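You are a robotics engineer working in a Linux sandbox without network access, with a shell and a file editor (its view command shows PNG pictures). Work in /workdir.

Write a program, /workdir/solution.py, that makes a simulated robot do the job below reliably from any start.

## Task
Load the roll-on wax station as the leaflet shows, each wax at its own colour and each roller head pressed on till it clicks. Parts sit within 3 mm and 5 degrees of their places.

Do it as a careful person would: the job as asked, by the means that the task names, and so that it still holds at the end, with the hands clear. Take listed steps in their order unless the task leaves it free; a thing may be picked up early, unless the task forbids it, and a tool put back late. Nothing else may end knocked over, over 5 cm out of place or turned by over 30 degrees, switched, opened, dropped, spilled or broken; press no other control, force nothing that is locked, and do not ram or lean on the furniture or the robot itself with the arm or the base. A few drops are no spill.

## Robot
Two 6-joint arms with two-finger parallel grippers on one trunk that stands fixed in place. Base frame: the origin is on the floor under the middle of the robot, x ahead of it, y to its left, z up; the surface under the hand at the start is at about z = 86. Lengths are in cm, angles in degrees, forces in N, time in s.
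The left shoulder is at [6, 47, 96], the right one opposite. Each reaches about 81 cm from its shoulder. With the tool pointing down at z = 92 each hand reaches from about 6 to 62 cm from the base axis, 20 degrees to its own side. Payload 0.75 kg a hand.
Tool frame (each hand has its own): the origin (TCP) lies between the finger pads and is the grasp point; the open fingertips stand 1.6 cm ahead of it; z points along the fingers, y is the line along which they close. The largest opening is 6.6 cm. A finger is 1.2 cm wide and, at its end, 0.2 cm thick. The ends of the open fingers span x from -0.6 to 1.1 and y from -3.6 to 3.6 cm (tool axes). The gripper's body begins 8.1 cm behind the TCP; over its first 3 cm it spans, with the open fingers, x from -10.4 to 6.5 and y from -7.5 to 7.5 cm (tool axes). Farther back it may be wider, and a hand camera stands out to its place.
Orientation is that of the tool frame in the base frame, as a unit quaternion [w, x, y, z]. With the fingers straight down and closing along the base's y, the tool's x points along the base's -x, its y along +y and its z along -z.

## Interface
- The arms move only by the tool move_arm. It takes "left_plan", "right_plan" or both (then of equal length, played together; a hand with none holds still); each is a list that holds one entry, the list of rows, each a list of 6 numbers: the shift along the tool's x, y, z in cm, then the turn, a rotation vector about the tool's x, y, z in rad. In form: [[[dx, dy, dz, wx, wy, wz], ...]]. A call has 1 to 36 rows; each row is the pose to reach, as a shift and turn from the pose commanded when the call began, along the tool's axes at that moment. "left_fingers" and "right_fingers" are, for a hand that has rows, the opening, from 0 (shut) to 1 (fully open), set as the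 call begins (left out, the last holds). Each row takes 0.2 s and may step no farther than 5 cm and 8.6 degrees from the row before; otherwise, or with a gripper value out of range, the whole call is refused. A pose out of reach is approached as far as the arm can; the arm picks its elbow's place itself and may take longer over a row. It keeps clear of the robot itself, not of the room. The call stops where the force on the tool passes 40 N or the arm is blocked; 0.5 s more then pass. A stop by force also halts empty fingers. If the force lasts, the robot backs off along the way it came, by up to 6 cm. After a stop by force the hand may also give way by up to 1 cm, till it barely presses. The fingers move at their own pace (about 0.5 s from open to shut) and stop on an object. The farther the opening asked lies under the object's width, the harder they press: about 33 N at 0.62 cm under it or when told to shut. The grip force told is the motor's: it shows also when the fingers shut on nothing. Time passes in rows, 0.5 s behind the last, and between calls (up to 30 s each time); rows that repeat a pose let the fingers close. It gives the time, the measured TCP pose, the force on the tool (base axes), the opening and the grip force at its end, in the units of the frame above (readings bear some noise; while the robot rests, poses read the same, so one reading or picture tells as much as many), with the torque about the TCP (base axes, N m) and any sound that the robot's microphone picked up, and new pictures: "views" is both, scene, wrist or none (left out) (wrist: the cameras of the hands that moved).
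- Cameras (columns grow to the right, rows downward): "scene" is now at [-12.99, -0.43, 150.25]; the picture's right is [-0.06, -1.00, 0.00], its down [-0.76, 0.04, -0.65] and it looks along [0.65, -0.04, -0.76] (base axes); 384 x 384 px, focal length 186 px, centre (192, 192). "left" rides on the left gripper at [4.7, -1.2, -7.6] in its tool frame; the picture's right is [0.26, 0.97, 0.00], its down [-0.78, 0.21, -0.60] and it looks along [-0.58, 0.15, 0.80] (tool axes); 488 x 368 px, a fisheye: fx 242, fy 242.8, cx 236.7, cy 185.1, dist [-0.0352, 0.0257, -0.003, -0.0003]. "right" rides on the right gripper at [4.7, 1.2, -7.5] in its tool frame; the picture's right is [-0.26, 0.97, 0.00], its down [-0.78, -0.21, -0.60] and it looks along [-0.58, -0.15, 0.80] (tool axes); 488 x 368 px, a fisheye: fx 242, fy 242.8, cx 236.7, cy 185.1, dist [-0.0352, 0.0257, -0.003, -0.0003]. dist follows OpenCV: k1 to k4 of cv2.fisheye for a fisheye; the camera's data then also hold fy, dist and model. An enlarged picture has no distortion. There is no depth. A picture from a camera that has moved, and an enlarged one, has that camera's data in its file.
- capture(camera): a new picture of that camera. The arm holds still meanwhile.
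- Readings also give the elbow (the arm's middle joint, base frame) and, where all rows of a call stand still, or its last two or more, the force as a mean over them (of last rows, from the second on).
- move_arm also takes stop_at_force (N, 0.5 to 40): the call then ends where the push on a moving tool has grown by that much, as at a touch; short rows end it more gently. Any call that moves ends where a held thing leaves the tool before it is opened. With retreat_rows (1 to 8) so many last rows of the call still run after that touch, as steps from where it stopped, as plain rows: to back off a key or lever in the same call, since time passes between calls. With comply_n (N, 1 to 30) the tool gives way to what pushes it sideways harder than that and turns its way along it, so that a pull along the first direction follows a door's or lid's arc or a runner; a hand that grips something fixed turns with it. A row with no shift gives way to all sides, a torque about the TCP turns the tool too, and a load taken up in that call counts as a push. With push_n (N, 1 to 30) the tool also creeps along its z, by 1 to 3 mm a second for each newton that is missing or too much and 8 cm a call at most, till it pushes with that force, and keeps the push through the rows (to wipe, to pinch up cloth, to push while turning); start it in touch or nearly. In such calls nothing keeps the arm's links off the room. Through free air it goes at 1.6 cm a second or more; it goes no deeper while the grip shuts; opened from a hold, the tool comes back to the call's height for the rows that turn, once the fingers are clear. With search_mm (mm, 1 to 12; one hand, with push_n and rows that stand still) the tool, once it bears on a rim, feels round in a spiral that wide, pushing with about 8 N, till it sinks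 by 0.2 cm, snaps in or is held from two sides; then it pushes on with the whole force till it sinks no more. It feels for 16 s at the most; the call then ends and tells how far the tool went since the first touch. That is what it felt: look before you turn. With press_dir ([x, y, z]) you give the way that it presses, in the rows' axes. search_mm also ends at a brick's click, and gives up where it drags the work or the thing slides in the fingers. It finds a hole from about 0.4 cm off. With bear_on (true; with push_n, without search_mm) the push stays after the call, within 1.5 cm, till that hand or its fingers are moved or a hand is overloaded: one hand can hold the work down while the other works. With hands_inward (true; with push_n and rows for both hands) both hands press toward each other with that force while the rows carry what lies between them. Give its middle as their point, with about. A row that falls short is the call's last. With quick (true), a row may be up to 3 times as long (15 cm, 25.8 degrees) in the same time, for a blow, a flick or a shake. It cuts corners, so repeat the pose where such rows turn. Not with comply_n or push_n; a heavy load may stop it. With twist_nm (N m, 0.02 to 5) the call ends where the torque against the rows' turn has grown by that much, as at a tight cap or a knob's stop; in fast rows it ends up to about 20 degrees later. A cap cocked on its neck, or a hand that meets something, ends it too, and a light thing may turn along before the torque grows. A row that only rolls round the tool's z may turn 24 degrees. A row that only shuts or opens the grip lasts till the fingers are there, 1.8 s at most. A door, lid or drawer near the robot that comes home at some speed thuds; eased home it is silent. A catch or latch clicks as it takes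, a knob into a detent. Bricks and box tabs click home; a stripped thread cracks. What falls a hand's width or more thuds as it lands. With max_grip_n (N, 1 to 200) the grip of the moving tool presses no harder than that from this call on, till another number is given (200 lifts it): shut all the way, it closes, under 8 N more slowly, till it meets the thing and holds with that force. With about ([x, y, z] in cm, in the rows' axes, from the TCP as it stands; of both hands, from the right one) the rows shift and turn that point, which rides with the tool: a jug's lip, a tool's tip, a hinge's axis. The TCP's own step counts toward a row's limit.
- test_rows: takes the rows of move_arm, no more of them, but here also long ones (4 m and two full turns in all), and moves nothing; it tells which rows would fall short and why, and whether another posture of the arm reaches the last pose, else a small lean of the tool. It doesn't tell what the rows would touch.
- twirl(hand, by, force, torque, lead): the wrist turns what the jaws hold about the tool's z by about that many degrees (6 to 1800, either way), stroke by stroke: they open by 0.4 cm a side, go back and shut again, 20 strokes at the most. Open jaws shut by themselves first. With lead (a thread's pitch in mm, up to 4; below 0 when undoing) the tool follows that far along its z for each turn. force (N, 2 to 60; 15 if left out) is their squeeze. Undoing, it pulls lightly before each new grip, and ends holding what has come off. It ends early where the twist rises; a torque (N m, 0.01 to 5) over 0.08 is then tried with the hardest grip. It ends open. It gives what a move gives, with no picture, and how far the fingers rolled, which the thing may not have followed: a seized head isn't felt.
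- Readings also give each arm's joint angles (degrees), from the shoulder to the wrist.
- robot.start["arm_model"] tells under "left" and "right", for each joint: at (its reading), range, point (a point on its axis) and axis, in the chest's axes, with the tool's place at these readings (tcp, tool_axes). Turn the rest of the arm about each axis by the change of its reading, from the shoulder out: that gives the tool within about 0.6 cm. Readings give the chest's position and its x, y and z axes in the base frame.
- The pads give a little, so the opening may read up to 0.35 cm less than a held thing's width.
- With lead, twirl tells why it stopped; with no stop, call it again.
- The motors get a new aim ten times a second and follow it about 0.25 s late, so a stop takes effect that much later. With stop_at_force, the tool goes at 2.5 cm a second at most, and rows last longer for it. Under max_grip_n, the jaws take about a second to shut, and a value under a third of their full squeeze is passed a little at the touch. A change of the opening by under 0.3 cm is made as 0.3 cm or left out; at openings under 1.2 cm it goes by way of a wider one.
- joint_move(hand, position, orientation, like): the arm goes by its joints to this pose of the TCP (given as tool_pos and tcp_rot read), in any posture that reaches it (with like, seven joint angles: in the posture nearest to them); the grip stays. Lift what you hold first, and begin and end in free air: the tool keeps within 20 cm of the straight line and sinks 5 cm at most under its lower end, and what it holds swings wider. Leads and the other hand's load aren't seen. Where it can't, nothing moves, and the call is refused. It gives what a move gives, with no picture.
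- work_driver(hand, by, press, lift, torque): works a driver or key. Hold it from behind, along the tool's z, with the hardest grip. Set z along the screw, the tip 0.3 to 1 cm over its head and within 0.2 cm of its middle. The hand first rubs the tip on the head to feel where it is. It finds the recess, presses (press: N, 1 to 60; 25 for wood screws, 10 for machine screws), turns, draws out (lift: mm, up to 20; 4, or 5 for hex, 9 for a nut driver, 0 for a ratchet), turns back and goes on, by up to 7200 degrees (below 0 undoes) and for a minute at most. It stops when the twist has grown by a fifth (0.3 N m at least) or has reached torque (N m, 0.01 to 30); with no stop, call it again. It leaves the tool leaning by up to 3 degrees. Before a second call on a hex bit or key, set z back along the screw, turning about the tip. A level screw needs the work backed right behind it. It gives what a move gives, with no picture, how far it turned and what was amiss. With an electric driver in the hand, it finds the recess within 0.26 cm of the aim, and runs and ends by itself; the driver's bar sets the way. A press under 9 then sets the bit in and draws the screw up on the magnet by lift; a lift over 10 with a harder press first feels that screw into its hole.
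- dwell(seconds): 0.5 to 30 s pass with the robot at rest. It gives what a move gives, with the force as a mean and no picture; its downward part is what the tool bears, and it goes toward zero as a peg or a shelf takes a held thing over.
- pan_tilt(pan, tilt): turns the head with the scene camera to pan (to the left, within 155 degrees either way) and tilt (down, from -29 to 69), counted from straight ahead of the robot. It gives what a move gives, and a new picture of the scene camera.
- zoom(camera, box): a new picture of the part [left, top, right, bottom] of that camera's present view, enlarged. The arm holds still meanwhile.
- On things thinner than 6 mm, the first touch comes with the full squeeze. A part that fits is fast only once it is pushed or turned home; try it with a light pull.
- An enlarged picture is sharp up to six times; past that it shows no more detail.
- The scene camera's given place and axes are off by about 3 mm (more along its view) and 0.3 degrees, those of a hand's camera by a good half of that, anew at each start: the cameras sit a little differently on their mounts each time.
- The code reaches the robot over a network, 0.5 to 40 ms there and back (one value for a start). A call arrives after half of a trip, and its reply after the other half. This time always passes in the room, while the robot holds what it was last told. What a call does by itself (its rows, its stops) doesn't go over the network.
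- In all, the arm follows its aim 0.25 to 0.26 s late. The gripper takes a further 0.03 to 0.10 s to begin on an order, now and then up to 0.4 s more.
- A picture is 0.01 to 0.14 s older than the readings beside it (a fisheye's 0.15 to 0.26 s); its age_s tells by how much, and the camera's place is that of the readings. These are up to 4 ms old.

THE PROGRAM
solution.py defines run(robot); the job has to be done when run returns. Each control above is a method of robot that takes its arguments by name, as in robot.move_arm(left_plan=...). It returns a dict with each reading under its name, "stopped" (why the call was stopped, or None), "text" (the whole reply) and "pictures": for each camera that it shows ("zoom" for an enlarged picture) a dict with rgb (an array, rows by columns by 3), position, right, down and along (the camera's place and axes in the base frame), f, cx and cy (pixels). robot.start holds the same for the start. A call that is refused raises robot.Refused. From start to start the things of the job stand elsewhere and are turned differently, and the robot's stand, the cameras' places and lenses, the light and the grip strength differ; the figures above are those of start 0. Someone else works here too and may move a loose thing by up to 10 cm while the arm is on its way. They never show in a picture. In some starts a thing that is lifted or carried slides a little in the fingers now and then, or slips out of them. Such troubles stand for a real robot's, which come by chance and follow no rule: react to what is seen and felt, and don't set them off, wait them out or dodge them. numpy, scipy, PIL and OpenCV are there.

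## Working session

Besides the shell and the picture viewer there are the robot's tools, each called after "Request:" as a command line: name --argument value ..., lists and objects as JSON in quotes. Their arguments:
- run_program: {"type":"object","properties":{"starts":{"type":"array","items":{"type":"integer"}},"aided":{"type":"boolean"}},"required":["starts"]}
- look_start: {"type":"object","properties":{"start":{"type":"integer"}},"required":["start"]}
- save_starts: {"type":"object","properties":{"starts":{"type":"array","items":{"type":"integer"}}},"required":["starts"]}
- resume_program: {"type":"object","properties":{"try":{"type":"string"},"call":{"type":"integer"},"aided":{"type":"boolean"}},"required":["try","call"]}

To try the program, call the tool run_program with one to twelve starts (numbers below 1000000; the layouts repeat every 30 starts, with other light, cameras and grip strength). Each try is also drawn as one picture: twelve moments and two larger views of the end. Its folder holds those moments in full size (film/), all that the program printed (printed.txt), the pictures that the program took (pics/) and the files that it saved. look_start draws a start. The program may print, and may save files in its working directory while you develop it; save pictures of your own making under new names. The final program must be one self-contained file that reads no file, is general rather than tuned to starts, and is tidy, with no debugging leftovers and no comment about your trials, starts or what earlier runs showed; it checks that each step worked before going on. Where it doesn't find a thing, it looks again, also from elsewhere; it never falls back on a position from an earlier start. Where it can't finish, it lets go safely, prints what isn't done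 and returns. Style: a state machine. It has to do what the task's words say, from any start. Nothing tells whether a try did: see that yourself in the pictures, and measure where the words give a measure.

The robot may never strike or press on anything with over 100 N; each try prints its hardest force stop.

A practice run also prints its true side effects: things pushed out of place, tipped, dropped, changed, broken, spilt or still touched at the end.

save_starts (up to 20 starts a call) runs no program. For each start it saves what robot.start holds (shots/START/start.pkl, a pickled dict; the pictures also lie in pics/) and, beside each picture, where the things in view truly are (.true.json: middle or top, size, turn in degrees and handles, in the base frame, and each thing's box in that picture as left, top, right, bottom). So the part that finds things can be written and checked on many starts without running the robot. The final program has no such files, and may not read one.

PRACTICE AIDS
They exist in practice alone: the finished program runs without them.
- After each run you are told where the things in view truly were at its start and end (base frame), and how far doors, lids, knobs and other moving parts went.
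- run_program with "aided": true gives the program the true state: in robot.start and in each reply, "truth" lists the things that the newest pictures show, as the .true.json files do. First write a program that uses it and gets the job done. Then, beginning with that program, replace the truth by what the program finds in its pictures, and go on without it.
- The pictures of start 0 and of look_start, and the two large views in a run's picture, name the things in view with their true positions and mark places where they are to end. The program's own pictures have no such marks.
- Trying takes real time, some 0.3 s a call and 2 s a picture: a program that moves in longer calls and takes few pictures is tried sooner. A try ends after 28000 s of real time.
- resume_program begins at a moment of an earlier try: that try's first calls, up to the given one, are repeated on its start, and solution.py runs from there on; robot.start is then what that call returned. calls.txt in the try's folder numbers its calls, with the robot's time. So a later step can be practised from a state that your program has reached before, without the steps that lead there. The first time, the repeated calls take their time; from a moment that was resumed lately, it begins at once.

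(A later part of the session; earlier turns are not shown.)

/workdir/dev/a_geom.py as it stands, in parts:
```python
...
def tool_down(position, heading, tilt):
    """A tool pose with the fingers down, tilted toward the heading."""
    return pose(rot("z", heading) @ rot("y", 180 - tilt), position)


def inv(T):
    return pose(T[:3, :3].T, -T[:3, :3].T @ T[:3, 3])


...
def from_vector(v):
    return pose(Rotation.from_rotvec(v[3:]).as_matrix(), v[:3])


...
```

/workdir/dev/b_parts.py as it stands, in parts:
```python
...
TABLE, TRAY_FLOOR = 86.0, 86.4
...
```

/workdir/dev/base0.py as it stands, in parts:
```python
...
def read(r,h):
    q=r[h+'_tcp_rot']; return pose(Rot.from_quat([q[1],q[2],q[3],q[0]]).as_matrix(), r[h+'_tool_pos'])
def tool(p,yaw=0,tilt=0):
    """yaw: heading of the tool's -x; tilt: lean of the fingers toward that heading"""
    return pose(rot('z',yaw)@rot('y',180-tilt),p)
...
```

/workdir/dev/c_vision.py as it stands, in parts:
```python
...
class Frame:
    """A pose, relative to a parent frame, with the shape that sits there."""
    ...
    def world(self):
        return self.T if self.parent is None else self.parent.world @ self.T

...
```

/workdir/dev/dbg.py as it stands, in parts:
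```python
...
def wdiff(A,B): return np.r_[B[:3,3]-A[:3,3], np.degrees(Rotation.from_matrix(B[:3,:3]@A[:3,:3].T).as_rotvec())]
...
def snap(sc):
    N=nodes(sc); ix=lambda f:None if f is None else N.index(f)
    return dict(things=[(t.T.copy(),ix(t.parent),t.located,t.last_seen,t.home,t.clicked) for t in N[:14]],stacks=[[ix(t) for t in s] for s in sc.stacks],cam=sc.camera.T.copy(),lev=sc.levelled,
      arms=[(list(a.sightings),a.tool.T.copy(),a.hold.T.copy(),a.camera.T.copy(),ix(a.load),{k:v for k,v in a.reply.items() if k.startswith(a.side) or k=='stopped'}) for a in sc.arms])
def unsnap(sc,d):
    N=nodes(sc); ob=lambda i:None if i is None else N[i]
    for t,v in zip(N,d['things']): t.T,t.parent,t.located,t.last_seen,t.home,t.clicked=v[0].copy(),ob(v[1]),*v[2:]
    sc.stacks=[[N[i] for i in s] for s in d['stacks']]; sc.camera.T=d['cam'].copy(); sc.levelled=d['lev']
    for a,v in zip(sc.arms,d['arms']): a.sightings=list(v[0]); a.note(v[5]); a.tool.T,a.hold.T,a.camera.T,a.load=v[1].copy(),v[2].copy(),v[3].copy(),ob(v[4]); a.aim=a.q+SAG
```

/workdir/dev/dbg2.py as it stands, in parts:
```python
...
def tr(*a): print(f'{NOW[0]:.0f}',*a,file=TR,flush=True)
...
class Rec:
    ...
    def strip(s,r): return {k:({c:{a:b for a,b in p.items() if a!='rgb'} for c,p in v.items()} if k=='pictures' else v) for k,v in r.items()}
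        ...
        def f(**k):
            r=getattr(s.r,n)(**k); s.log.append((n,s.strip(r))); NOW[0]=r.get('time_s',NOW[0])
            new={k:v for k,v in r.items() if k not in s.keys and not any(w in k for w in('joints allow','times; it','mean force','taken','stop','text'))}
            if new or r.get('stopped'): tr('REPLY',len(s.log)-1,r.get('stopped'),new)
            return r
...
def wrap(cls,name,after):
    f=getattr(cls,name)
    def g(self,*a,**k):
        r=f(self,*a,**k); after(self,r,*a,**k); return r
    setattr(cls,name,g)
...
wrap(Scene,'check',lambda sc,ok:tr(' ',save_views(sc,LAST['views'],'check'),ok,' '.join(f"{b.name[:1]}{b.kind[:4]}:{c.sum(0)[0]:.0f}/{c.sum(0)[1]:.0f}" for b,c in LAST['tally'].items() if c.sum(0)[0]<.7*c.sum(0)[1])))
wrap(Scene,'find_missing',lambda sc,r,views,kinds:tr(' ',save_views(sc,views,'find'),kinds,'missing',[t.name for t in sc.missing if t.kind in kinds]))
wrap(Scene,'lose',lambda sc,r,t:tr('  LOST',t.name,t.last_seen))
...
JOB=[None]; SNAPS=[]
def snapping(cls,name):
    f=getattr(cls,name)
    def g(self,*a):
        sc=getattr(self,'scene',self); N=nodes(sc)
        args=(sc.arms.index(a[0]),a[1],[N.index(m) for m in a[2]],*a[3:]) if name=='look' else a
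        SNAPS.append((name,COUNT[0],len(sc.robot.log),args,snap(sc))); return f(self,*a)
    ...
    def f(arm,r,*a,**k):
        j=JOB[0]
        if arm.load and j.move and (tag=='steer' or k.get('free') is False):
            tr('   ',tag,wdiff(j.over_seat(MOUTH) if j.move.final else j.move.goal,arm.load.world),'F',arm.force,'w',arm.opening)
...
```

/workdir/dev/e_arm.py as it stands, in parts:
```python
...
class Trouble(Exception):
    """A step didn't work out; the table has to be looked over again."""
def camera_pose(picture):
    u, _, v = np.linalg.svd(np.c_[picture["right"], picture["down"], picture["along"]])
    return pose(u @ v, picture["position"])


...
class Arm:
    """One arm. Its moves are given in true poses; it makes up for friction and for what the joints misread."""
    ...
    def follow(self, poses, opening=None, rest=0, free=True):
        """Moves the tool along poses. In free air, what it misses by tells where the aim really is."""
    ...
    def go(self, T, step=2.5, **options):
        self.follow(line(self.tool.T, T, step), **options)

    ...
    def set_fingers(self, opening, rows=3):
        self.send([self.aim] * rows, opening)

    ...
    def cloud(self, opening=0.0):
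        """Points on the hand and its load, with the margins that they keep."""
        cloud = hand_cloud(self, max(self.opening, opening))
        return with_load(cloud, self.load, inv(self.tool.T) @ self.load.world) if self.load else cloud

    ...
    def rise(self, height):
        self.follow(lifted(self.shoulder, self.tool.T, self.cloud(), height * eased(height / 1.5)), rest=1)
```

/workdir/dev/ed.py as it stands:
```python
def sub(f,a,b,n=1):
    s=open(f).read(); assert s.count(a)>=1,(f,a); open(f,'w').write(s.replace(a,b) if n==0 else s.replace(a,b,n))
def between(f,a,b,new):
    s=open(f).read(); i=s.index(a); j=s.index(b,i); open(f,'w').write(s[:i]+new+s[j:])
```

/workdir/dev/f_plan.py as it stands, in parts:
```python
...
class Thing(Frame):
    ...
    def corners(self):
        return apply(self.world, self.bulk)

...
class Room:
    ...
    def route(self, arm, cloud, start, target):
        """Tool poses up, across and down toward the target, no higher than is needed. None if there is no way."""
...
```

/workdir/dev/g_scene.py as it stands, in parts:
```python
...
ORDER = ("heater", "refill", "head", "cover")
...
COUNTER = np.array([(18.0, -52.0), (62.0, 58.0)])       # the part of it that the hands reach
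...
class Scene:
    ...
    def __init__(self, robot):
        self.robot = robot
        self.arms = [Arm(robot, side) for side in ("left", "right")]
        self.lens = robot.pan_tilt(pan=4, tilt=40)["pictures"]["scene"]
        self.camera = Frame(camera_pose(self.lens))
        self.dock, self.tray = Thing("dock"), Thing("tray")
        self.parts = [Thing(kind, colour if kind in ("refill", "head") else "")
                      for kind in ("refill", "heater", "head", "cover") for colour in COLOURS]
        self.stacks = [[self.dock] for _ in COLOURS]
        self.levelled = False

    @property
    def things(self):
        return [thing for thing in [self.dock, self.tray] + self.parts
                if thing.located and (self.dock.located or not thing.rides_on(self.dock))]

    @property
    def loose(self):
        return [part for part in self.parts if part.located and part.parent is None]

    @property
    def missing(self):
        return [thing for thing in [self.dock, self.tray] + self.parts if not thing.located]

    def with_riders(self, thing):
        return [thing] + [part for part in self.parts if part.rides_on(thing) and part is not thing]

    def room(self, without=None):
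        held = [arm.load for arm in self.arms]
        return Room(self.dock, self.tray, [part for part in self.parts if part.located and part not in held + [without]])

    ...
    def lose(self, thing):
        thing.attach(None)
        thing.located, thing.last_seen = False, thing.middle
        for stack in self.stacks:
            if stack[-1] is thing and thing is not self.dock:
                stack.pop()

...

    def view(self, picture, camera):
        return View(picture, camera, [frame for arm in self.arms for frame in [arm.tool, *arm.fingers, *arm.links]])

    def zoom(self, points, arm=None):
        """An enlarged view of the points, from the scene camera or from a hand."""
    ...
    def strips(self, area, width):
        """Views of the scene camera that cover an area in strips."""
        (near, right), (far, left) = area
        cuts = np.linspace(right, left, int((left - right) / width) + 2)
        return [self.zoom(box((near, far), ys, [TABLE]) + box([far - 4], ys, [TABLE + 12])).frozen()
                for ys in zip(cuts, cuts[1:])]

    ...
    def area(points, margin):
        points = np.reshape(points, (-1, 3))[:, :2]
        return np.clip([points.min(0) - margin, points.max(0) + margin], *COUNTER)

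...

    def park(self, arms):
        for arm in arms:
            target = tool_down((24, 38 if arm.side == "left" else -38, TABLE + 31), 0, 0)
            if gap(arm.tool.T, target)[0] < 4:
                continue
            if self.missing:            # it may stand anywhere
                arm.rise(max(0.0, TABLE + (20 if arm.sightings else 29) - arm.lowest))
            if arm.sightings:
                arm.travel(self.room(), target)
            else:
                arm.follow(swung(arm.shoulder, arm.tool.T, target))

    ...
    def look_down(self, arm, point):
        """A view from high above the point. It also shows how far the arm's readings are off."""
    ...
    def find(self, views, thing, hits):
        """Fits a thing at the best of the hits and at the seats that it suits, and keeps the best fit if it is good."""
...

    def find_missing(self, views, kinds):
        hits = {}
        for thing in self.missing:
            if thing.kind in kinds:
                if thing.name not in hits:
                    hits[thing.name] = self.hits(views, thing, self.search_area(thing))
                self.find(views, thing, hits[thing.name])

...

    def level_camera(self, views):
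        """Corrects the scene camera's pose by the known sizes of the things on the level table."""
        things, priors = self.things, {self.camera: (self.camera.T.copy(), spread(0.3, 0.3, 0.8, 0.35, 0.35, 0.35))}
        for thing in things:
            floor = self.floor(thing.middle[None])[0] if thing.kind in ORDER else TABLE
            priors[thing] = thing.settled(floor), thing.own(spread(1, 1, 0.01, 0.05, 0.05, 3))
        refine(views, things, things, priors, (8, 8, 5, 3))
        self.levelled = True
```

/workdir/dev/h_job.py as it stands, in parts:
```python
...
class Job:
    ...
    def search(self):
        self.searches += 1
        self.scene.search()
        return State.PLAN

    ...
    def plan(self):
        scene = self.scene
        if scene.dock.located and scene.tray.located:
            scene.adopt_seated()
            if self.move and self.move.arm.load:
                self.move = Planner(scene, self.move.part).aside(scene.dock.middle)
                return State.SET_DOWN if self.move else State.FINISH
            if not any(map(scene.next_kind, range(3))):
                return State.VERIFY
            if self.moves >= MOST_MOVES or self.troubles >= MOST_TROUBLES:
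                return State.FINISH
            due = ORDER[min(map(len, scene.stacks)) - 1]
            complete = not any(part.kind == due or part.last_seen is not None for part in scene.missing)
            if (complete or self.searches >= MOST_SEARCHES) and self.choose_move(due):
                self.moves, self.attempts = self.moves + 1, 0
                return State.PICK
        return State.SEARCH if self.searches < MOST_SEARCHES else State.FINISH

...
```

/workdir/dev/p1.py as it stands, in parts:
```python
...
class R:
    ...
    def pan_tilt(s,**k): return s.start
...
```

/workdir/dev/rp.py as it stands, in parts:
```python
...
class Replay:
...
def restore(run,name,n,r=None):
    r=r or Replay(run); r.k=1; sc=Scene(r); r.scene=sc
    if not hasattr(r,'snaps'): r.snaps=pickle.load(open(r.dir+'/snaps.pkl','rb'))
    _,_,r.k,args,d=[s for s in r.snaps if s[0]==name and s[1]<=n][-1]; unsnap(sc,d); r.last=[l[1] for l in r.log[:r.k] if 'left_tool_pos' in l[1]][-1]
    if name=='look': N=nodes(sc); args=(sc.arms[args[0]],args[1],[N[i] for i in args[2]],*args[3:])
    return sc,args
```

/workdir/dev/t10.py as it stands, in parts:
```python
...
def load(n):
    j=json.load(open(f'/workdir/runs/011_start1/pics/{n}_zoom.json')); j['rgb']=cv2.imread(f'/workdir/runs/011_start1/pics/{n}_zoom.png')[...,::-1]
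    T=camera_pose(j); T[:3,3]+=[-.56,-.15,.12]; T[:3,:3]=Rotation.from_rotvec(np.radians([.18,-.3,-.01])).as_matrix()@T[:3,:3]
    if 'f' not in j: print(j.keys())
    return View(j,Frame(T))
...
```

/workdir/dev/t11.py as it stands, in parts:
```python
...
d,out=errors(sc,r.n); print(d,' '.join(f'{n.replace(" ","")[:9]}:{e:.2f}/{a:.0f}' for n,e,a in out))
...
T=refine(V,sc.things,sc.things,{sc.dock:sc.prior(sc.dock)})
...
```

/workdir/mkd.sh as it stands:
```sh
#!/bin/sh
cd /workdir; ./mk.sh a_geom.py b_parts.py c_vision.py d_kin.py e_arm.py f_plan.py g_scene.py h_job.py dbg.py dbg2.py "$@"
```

```bash
sleep 130; cd /workdir; cat /tmp/u3?.txt | grep -v FAKE | grep -v "win 0" ; echo; cat /tmp/u3?.txt | python3 -c "
import sys,re,numpy as np
R=[];F=[]
for l in sys.stdin:
    if 'FAKE' in l: F.append((np.linalg.norm(np.array(re.search(r'err \[(.*?)\]',l)[1].split(),float)),l.strip())); continue
    if 'win 0' not in l: continue
    m=np.array(re.search(r'merits \[(.*?)\]',l)[1].split(),float); d=np.array(re.search(r' d \[(.*?)\]',l)[1].split(),float)
    R.append((m[3],np.linalg.norm(d),l.strip()))
for k in range(2):
    print('--'); [print(r[2]) for r in sorted(R,key=lambda r:-r[k])[:5]]
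print(len(F),np.percentile([f[0] for f in F],[50,75,90]).round(2)); [print(f[1]) for f in sorted(F)[::-1][:14]]
"
```

```text
0 58 refill win 2 merits [0 30 136 134] d [1.25 .03 1.21] dz -1.73 ang 1.3 [127 170 160 161] 0.9s
0 59 refill win 2 merits [0 2 10 4] d [.01 -0 -.02] dz 0.01 ang 0.4 [107 115 159 161] 0.8s
0 73 refill win 1 merits [0 8 4 8] d [0 -0 -.01] dz 0.01 ang 0.1 [134 173 141 159] 0.8s
0 148 cover win 1 merits [0 8 7 8] d [.11 .01 -.3] dz 0.21 ang 0.1 [72 82 73 84] 1.1s
2 69 refill win 2 merits [0 51 55 52] d [-.08 .03 -.14] dz 0.17 ang 0.5 [99 125 131 131] 0.8s
4 46 refill win 2 merits [0 8 12 8] d [.05 -0 -.01] dz -0.02 ang 0.8 [132 173 118 120] 0.9s
4 132 cover win 1 merits [0 6 0 2] d [-.01 -.01 .01] dz -0.01 ang 0.4 [77 83 72 85] 0.9s
7 64 refill win 1 merits [0 7 4 1] d [-.14 .05 .13] dz -0.01 ang 1.1 [120 169 160 161] 1.0s
7 165 cover win 1 merits [0 6 8 8] d [.07 -.01 .1] dz -0.12 ang 0.9 [69 81 77 77] 0.7s
8 45 refill win 1 merits [0 46 46 36] d [-.03 .05 -.19] dz 0.19 ang 0.5 [110 169 144 145] 0.8s
8 96 cover win 3 merits [0 1 5 29] d [-.42 -0 .81] dz -0.63 ang 17.9 [75 90 24 27] 0.6s
8 106 cover win 3 merits [0 40 38 74] d [-.02 .03 -.12] dz 0.12 ang 19.0 [79 88 73 74] 0.6s
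8 116 cover win 3 merits [0 -2 9 26] d [-.07 .02 -.16] dz 0.18 ang 15.1 [81 89 14 25] 0.6s
9 144 cover win 1 merits [0 32 32 31] d [-.41 .05 -.04] dz 0.18 ang 2.5 [83 86 59 86] 1.1s
13 57 refill win 2 merits [0 14 37 13] d [-.39 .02 .31] dz -0.17 ang 1.1 [93 130 155 157] 0.7s
14 101 head win 1 merits [0 6 3 5] d [.15 0 .39] dz -0.42 ang 0.6 [78 99 79 81] 0.7s
14 113 cover win 1 merits [0 6 6 7] d [.07 .02 .21] dz -0.22 ang 0.6 [73 83 58 88] 0.9s

--
6 40 refill win 0 merits [0 0 0 18] d [-.05 .03 .01] dz 0.01 ang 0.7 [105 172 151 160] 0.9s
9 37 heater win 0 merits [0 -1 5 17] d [-.01 -0 .18] dz -0.11 ang 2.2 [94 160 0 0] 0.9s
6 48 refill win 0 merits [0 -4 -1 14] d [-.01 .01 .01] dz -0.01 ang 0.2 [113 173 146 160] 0.8s
9 111 head win 0 merits [0 0 0 10] d [-.06 0 .07] dz -0.01 ang 0.1 [85 125 0 0] 0.6s
13 91 head win 0 merits [0 3 5 8] d [.03 0 .22] dz -0.22 ang 0.1 [99 130 77 85] 0.9s
--
0 30 heater win 0 merits [0 0 1 0] d [.14 .03 .69] dz -0.69 ang 0.4 [151 167 147 156] 1.0s
13 15 heater win 0 merits [0 0 2 0] d [.2 .02 .66] dz -0.67 ang 0.8 [153 166 158 173] 0.9s
13 56 refill win 0 merits [0 -5 1 3] d [.45 -0 -.33] dz 0.18 ang 2.4 [66 131 155 156] 0.8s
14 8 heater win 0 merits [0 -2 -4 -2] d [.14 .03 .43] dz -0.45 ang 0.0 [157 166 129 153] 0.8s
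6 55 refill win 0 merits [0 0 -9 -14] d [-.11 .03 -.36] dz 0.36 ang 0.5 [120 170 153 153] 0.7s
121 [0.   0.01 0.03]
7 103 head FAKE 0.56 win 1 merits [0 88 88 86] err [.03 -.47 -.17]
0 100 head FAKE 1.18 win 2 merits [0 -0 56 56] err [-.09 .19 -.33]
9 125 cover FAKE 0.91 win 2 merits [0 4 10 11] err [.15 -.03 -.2]
9 38 heater FAKE 0.26 win 0 merits [0 -6 4 -1] err [0 -0 .15]
9 138 cover FAKE 0.71 win 1 merits [0 6 2 2] err [-.06 0 .1]
6 40 refill FAKE 0.94 win 1 merits [0 84 58 80] err [-.06 -.03 .05]
14 45 refill FAKE 1.72 win 2 merits [0 13 48 50] err [-.02 -.01 .05]
13 84 head FAKE 0.61 win 0 merits [0 -0 5 5] err [-.01 -.01 .05]
7 178 cover FAKE 0.92 win 1 merits [0 80 80 80] err [-.02 -.01 .03]
9 71 refill FAKE 1.09 win 0 merits [0 -3 -2 3] err [-.02 -.01 .02]
8 45 refill FAKE 1.04 win 2 merits [0 22 26 10] err [.02 .01 -.02]
4 67 refill FAKE 0.8 win 0 merits [0 4 6 6] err [-.02 -.01 .02]
4 66 refill FAKE 0.61 win 0 merits [0 0 1 -1] err [-.02 -.01 .02]
4 112 cover FAKE 1.1 win 1 merits [0 18 20 20] err [-.01 -.01 .02]
```

```bash
cd /workdir/dev; python3 - <<'E'
from ed import *
g='g_scene.py'
sub(g,'''        self.lens = robot.pan_tilt(pan=4, tilt=40)["pictures"]["scene"]
        self.camera = Frame(camera_pose(self.lens))
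''','''        self.lens = robot.start["pictures"]["scene"]
        self.camera = Frame(camera_pose(self.lens))
''')
sub(g,'''    def view(self, picture, camera):''','''    def turn_head(self, pan):
        correction = inv(camera_pose(self.lens)) @ self.camera.T
        self.lens = self.robot.pan_tilt(pan=pan, tilt=40)["pictures"]["scene"]
        self.camera.T = camera_pose(self.lens) @ correction

    def view(self, picture, camera):''')
sub(g,'''    def park(self, arms):
        for arm in arms:
            target = tool_down((24, 38 if arm.side == "left" else -38, TABLE + 31), 0, 0)
''','''    def park(self, arms, aside=38):
        for arm in arms:
            target = tool_down((24, aside * np.sign(arm.shoulder[1]), TABLE + 31), 0, 0)
''')
between(g,'    def find_missing(','    def level_camera','''    def find_missing(self, views, kinds, thorough):
        hits = {}
        for thing in self.missing:
            if thing.kind in kinds:
                if thing.name not in hits:
                    hits[thing.name] = self.hits(views, thing, COUNTER if thorough else self.likely_area(thing))
                self.find(views, thing, hits[thing.name])

    def likely_area(self, thing):
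        places = [other.last_seen for other in self.missing if other.name == thing.name and other.last_seen is not None]
        if places and thing is not self.tray:
            return self.area(places, 16)
        return self.area(self.tray.corners, 0) if thing.kind in ORDER else COUNTER

    def search(self, thorough):
        """Looks for all that is missing: from the scene camera, then from above with the hands.

        A thorough search covers the whole counter, with the head turned and the hands in other places.
        """
        self.park(self.arms, 48 if thorough else 38)
        self.turn_head(12 if thorough else 4)
        if not self.bases_located:
            views = self.strips(COUNTER, 40)
            self.find_missing(views, ("dock", "tray"), thorough)
            if self.bases_located and not self.levelled:
                self.level_camera(views)
        if not (self.bases_located and self.missing):
            return
        areas = [COUNTER if thorough else self.likely_area(part) for part in self.missing]
        views = self.strips(np.array([np.min(areas, (0, 1)), np.max(areas, (0, 1))]), 24)
        self.find_missing(views, ("refill", "heater"), thorough)
        if not any(arm.sightings for arm in self.arms):
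            self.level_camera(views + [self.zoom(self.dock.corners)])
        for ahead, aside in ((-4, 24), (8, 20)) if thorough else ((0, 9), (10, 9)):
            if self.missing:
                middle = np.r_[self.likely_area(self.missing[0]).mean(0), TABLE]
                views += [self.look_down(arm, middle + (ahead, aside * np.sign(arm.shoulder[1]), 0)) for arm in self.arms[::-1]]
                self.find_missing(views, ORDER, thorough)

''')
sub(g,'''    def with_riders(''','''    @property
    def bases_located(self):
        return self.dock.located and self.tray.located

    def with_riders(''')
h='h_job.py'
sub(h,'''        self.searches += 1
        self.scene.search()
''','''        self.searches += 1
        self.scene.search(thorough=self.searches > 1)
''')
sub(h,'if scene.dock.located and scene.tray.located:','if scene.bases_located:')
sub('dbg2.py',"lambda sc,r,views,kinds:","lambda sc,r,views,kinds,th:")
sub('dbg2.py',"""    def g(self,*a):
        sc=getattr""","""    def g(self,*a,**k):
        a=a+tuple(k.values()); sc=getattr""")
sub('dbg.py',"cam=sc.camera.T.copy(),","cam=sc.camera.T.copy(),lens={k:v for k,v in sc.lens.items() if k!='rgb'},")
sub('dbg.py',"sc.levelled=d['lev']","sc.levelled=d['lev']; sc.lens={**sc.lens,**d.get('lens',{k:v for k,v in [l for l in sc.robot.log if l[0]=='pan_tilt'][0][1]['pictures']['scene'].items() if k!='rgb'})}")
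E
cat > drop.py <<'E'
DROP={}
_travel=Arm.travel
def travel(arm,room,target,opening=None):
    j=JOB[0]
    if not DROP:
        DROP['rng']=rng=np.random.default_rng(int(abs(arm.robot.start['right_tool_pos'][0])*1000)+SEED); DROP['todo']={k:int(rng.integers(0,3)) for k in rng.permutation(ORDER)[:3]}
    rng=DROP['rng']
    if arm.load and j.move.part is arm.load and arm.load.kind in DROP['todo']:
        DROP['todo'][arm.load.kind]-=1
        if DROP['todo'][arm.load.kind]<0:
            del DROP['todo'][arm.load.kind]
            poses=room.route(arm,arm.cloud(),arm.tool.T,target)
            if rng.random()<.6:
                arm.rise(rng.uniform(3,7)); T=arm.tool.T@from_vector(np.r_[0,0,0,np.radians([rng.uniform(-8,8),rng.uniform(-20,20),0])]); arm.go(T)
            else: arm.follow(poses[:max(3,int(len(poses)*rng.uniform(.25,.8)))])
            tr('DROP',arm.load.name,arm.load.middle,'low',round(arm.load.corners[:,2].min()-TABLE,1),'up',arm.load.world[2,:3]); print('DROP',arm.load.name,arm.load.middle)
            arm.set_fingers(arm.opening+1.5,5); arm.set_fingers(0.0,4)
            raise Trouble('dropped')
    return _travel(arm,room,target,opening)
Arm.travel=travel
SEED=0
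E
cat p1.py t11.py; cd ..; ./mkd.sh drop.py
```

```text
exec(open('rp.py').read())
class R:
    def __init__(s,n): s.start=pickle.load(open(f'/workdir/shots/{n}/start.pkl','rb'))
    def pan_tilt(s,**k): return s.start
for s in map(int,sys.argv[1:]):
    j=Job(R(s)); sc=j.scene; B=truth_things(true_list(s))
    for t in sc.missing:
        b=[b for b in B if b.name==t.name][0]; B.remove(b); t.T=b.T; t.located=True
    out=[]; t0=time.time()
    while len(out)<34 and j.plan() is State.PICK:
        m=j.move; p=m.part; kind=p.kind; tl=np.degrees(np.arcsin(-(p.T@m.grip.take)[2,0])); arm=m.arm
        out.append(f"{kind[:2] if kind!='head' else 'hd'}{m.arm.side[0].upper()}{tl:.0f}{'w' if m.grip.width>4 else ''}:{m.cost:.0f}"+('' if m.final else f'>({m.goal[0,3]:.0f},{m.goal[1,3]:.0f}{"T" if m.goal[2,3]<86.3 else ""})'))
        park=tool_down((24, 38 if arm.side == "left" else -38, TABLE + 31), 0, 0); cl=hand_cloud(arm,m.grip.opening)
        if sc.room().route(arm,cl,park,shift(z=3)@p.T@m.grip.take) is None: out.append('!in')
        p.T=m.goal.copy()
        if sc.room().route(arm,cl,shift(z=3)@p.T@m.grip.put,park) is None: out.append('!out')
    print(s,[len(k) for k in sc.stacks],len(out),f'{time.time()-t0:.0f}s',' '.join(out),flush=True)
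exec(open('rp.py').read())
r=Replay(sys.argv[1]); sc=Scene(r); r.scene=sc; V=[]
of=Scene.find_missing
def fm(self,views,kinds):
    V[:]=views; t0=time.time(); of(self,views,kinds); print(kinds,f'{time.time()-t0:.0f}s',[t.name for t in self.missing if t.kind in kinds])
Scene.find_missing=fm
try: sc.search()
except Done: print('log ended')
d,out=errors(sc,r.n); print(d,' '.join(f'{n.replace(" ","")[:9]}:{e:.2f}/{a:.0f}' for n,e,a in out))
mont([cv2.resize(overlay(v,sc.things,sc.things,1),(int(v.size[0]*384/v.size[1]),384)) for v in V],f'/workdir/v/s{r.n}.png',3,1)
T=refine(V,sc.things,sc.things,{sc.dock:sc.prior(sc.dock)})
for t in sc.things: print(t.name[:12],' '.join(f'{f:.0f}/{d:.0f}' for f,d in T[t] if d),end=' | ')
```

```bash
cd /workdir/dev; sed -i 's/        p.T=m.goal.copy()/        p.T=m.goal.copy(); p.clicked=m.final and kind=="head"/' p1.py; sed -i 's/def fm(self,views,kinds)/def fm(self,views,kinds,th)/; s/of(self,views,kinds)/of(self,views,kinds,th)/; s/sc.search()/sc.search(False)/' t11.py
cat > u4.py <<'E'
exec(open('rp.py').read())
rng=np.random.default_rng(0)
for n in sys.argv[2:]:
    r=Replay(f'{sys.argv[1]}_start{n}'); r.snaps=pickle.load(open(r.dir+'/snaps.pkl','rb'))
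    cands={}
    for s in r.snaps:
        if s[0]=='check' and s[4]['things'][0][2] and np.linalg.norm(s[4]['arms'][0][1][:3,3]-(24,38,117))<5: cands[sum(map(len,s[4]['stacks']))]=s[1]
    todo=[('check',k) for k in cands.values()][::2]+[('search',s[1]) for s in r.snaps if s[0]=='search' and s[1]>5 and not s[4]['things'][0][2]]
    for name,k in todo:
        sc,_=restore(None,name,k,r); T=sc.dock.T.copy(); t0=time.time()
        if name=='check': views=sc.strips(sc.area([t.corners for t in sc.things],1),28); sc.lose(sc.dock)
        else: views=sc.strips(COUNTER,40)
        sc.dock.last_seen=sc.dock.last_seen+np.r_[rng.uniform(-7,7,2),0]
        rec=[]; _s=shown
        def shown(c,*a): rec.append('%d/%d'%tuple(c.sum(0))); return _s(c,*a)
        sc.find_missing(views,('dock',),False); shown=_s
        print(n,name,k,[len(s) for s in sc.stacks],sc.dock.located,wdiff(T,sc.dock.T).round(2),rec,f'{time.time()-t0:.0f}s',flush=True)
E
(OMP_NUM_THREADS=1 python3 u4.py 016 12 8 14 4 0 > /tmp/a.txt 2>&1 &) ; OMP_NUM_THREADS=1 python3 u4.py 016 2 6 7 9 13 ; sleep 20; cat /tmp/a.txt
```

```text
2 check 18 [1, 1, 2] True [-.04 -.02 .03 .1 .21 .13] ['549/575'] 4s
2 check 44 [2, 2, 2] True [-.06 -.02 .07 .06 -.09 .21] ['1092/1181'] 6s
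2 check 78 [3, 3, 3] True [-.01 -0 .02 -.11 .14 -.04] ['930/1044'] 8s
2 check 115 [4, 4, 4] True [.07 .01 -.09 -.29 .38 -.19] ['926/1043'] 11s
2 check 141 [4, 5, 5] True [.1 .05 -.09 .05 .07 .12] ['903/1011'] 13s
6 check 29 [1, 2, 2] True [.01 .03 -.05 .11 .38 .17] ['1013/1094', '1015/1094'] 6s
6 check 84 [3, 3, 4] True [-.06 -.04 .03 -.14 .17 -.09] ['984/1091'] 11s
6 check 110 [4, 4, 4] True [-.04 -.01 .01 -.06 .16 .06] ['980/1091'] 12s
6 check 136 [4, 5, 5] True [-.04 -.03 .04 -.08 .06 -.06] ['965/1091'] 13s
7 check 14 [1, 1, 1] True [-.08 -.03 .07 -.06 .23 -.02] ['497/517'] 3s
7 check 46 [1, 2, 2] True [.01 .03 -.03 .28 .21 .27] ['877/947'] 6s
7 check 73 [2, 2, 3] True [-0 .01 -.02 -.13 .23 .11] ['1094/1238'] 6s
7 check 99 [3, 3, 3] True [-.09 -.04 .08 -.06 -.02 -.09] ['1019/1164'] 8s
7 check 141 [3, 4, 4] True [-.06 .02 .03 .2 .29 .29] ['1022/1142'] 9s
7 check 167 [4, 4, 5] True [-.02 .01 -.05 -.05 .51 .14] ['1024/1165'] 11s
9 check 11 [1, 1, 1] True [-.07 -.03 .05 .18 .49 .06] ['460/516'] 3s
9 check 40 [1, 2, 2] True [-.04 -0 .01 .06 .21 -.08] ['566/590'] 5s
9 check 94 [3, 3, 4] True [.07 .06 -.09 .22 .06 .06] ['918/996'] 8s
9 check 127 [4, 4, 4] True [.06 .07 -.06 .26 -.05 .06] ['917/997'] 11s
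9 check 153 [4, 5, 5] True [-.05 .01 .02 .07 .25 -.02] ['906/994'] 13s
13 check 24 [1, 2, 2] True [-.05 -.02 .03 -.03 .2 -.08] ['993/1100'] 5s
13 check 86 [3, 4, 4] True [-.04 .01 .02 .06 .19 .03] ['933/1045'] 11s
13 check 120 [4, 4, 5] True [0 .03 -.01 .14 .12 .02] ['938/1045'] 13s
12 check 25 [2, 2, 1] True [-.08 -.05 .04 -.04 .27 -.05] ['612/715'] 5s
12 search 42 [3, 2, 2] True [-.15 -.01 .05 .19 .54 .07] ['633/884'] 8s
12 search 43 [3, 2, 2] True [4.66 3.24 .1 1.11 -1.77 -.94] ['629/882'] 6s
8 check 114 [5, 4, 4] True [-.07 -.03 -.02 -.18 .36 -.12] ['707/888'] 12s
14 check 18 [2, 1, 1] True [-.02 -.02 .01 .03 .33 .13] ['785/864'] 4s
14 check 79 [4, 3, 3] True [-.04 -.08 -.01 -.64 .31 -.49] ['766/895'] 11s
14 check 122 [5, 4, 4] True [-.03 -.02 -.03 -.06 .2 -.13] ['783/897'] 16s
4 check 21 [2, 1, 1] True [-0 .02 -.02 .15 .14 .21] ['698/779'] 5s
4 check 48 [2, 2, 2] True [-.01 .06 -.01 .24 .12 .16] ['830/935'] 6s
4 check 101 [4, 4, 3] True [-.01 .04 -.03 .02 .12 -.02] ['706/792'] 10s
4 check 127 [5, 4, 4] True [-.03 0 -.04 -.08 .32 -.1] ['687/791'] 15s
0 check 12 [1, 1, 1] True [-.05 -.01 .03 -.06 .48 .03] ['405/423'] 3s
0 check 40 [1, 2, 2] True [0 .02 -.02 .13 .19 .12] ['697/718'] 5s
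0 check 68 [2, 2, 3] True [-.03 -.02 -.01 -.16 .31 -.07] ['1035/1082'] 6s
0 check 102 [3, 3, 4] True [-.06 -.01 .06 -.02 .25 -.14] ['946/991'] 8s
0 check 129 [4, 4, 4] True [-.11 -.02 .1 .15 .22 .19] ['954/1004'] 11s
0 check 157 [4, 5, 5] True [-.02 0 0 .02 .24 -.06] ['948/1005'] 13s
```

```bash
cd /workdir; ./mkd.sh drop.py
```

```text
(no output)
```

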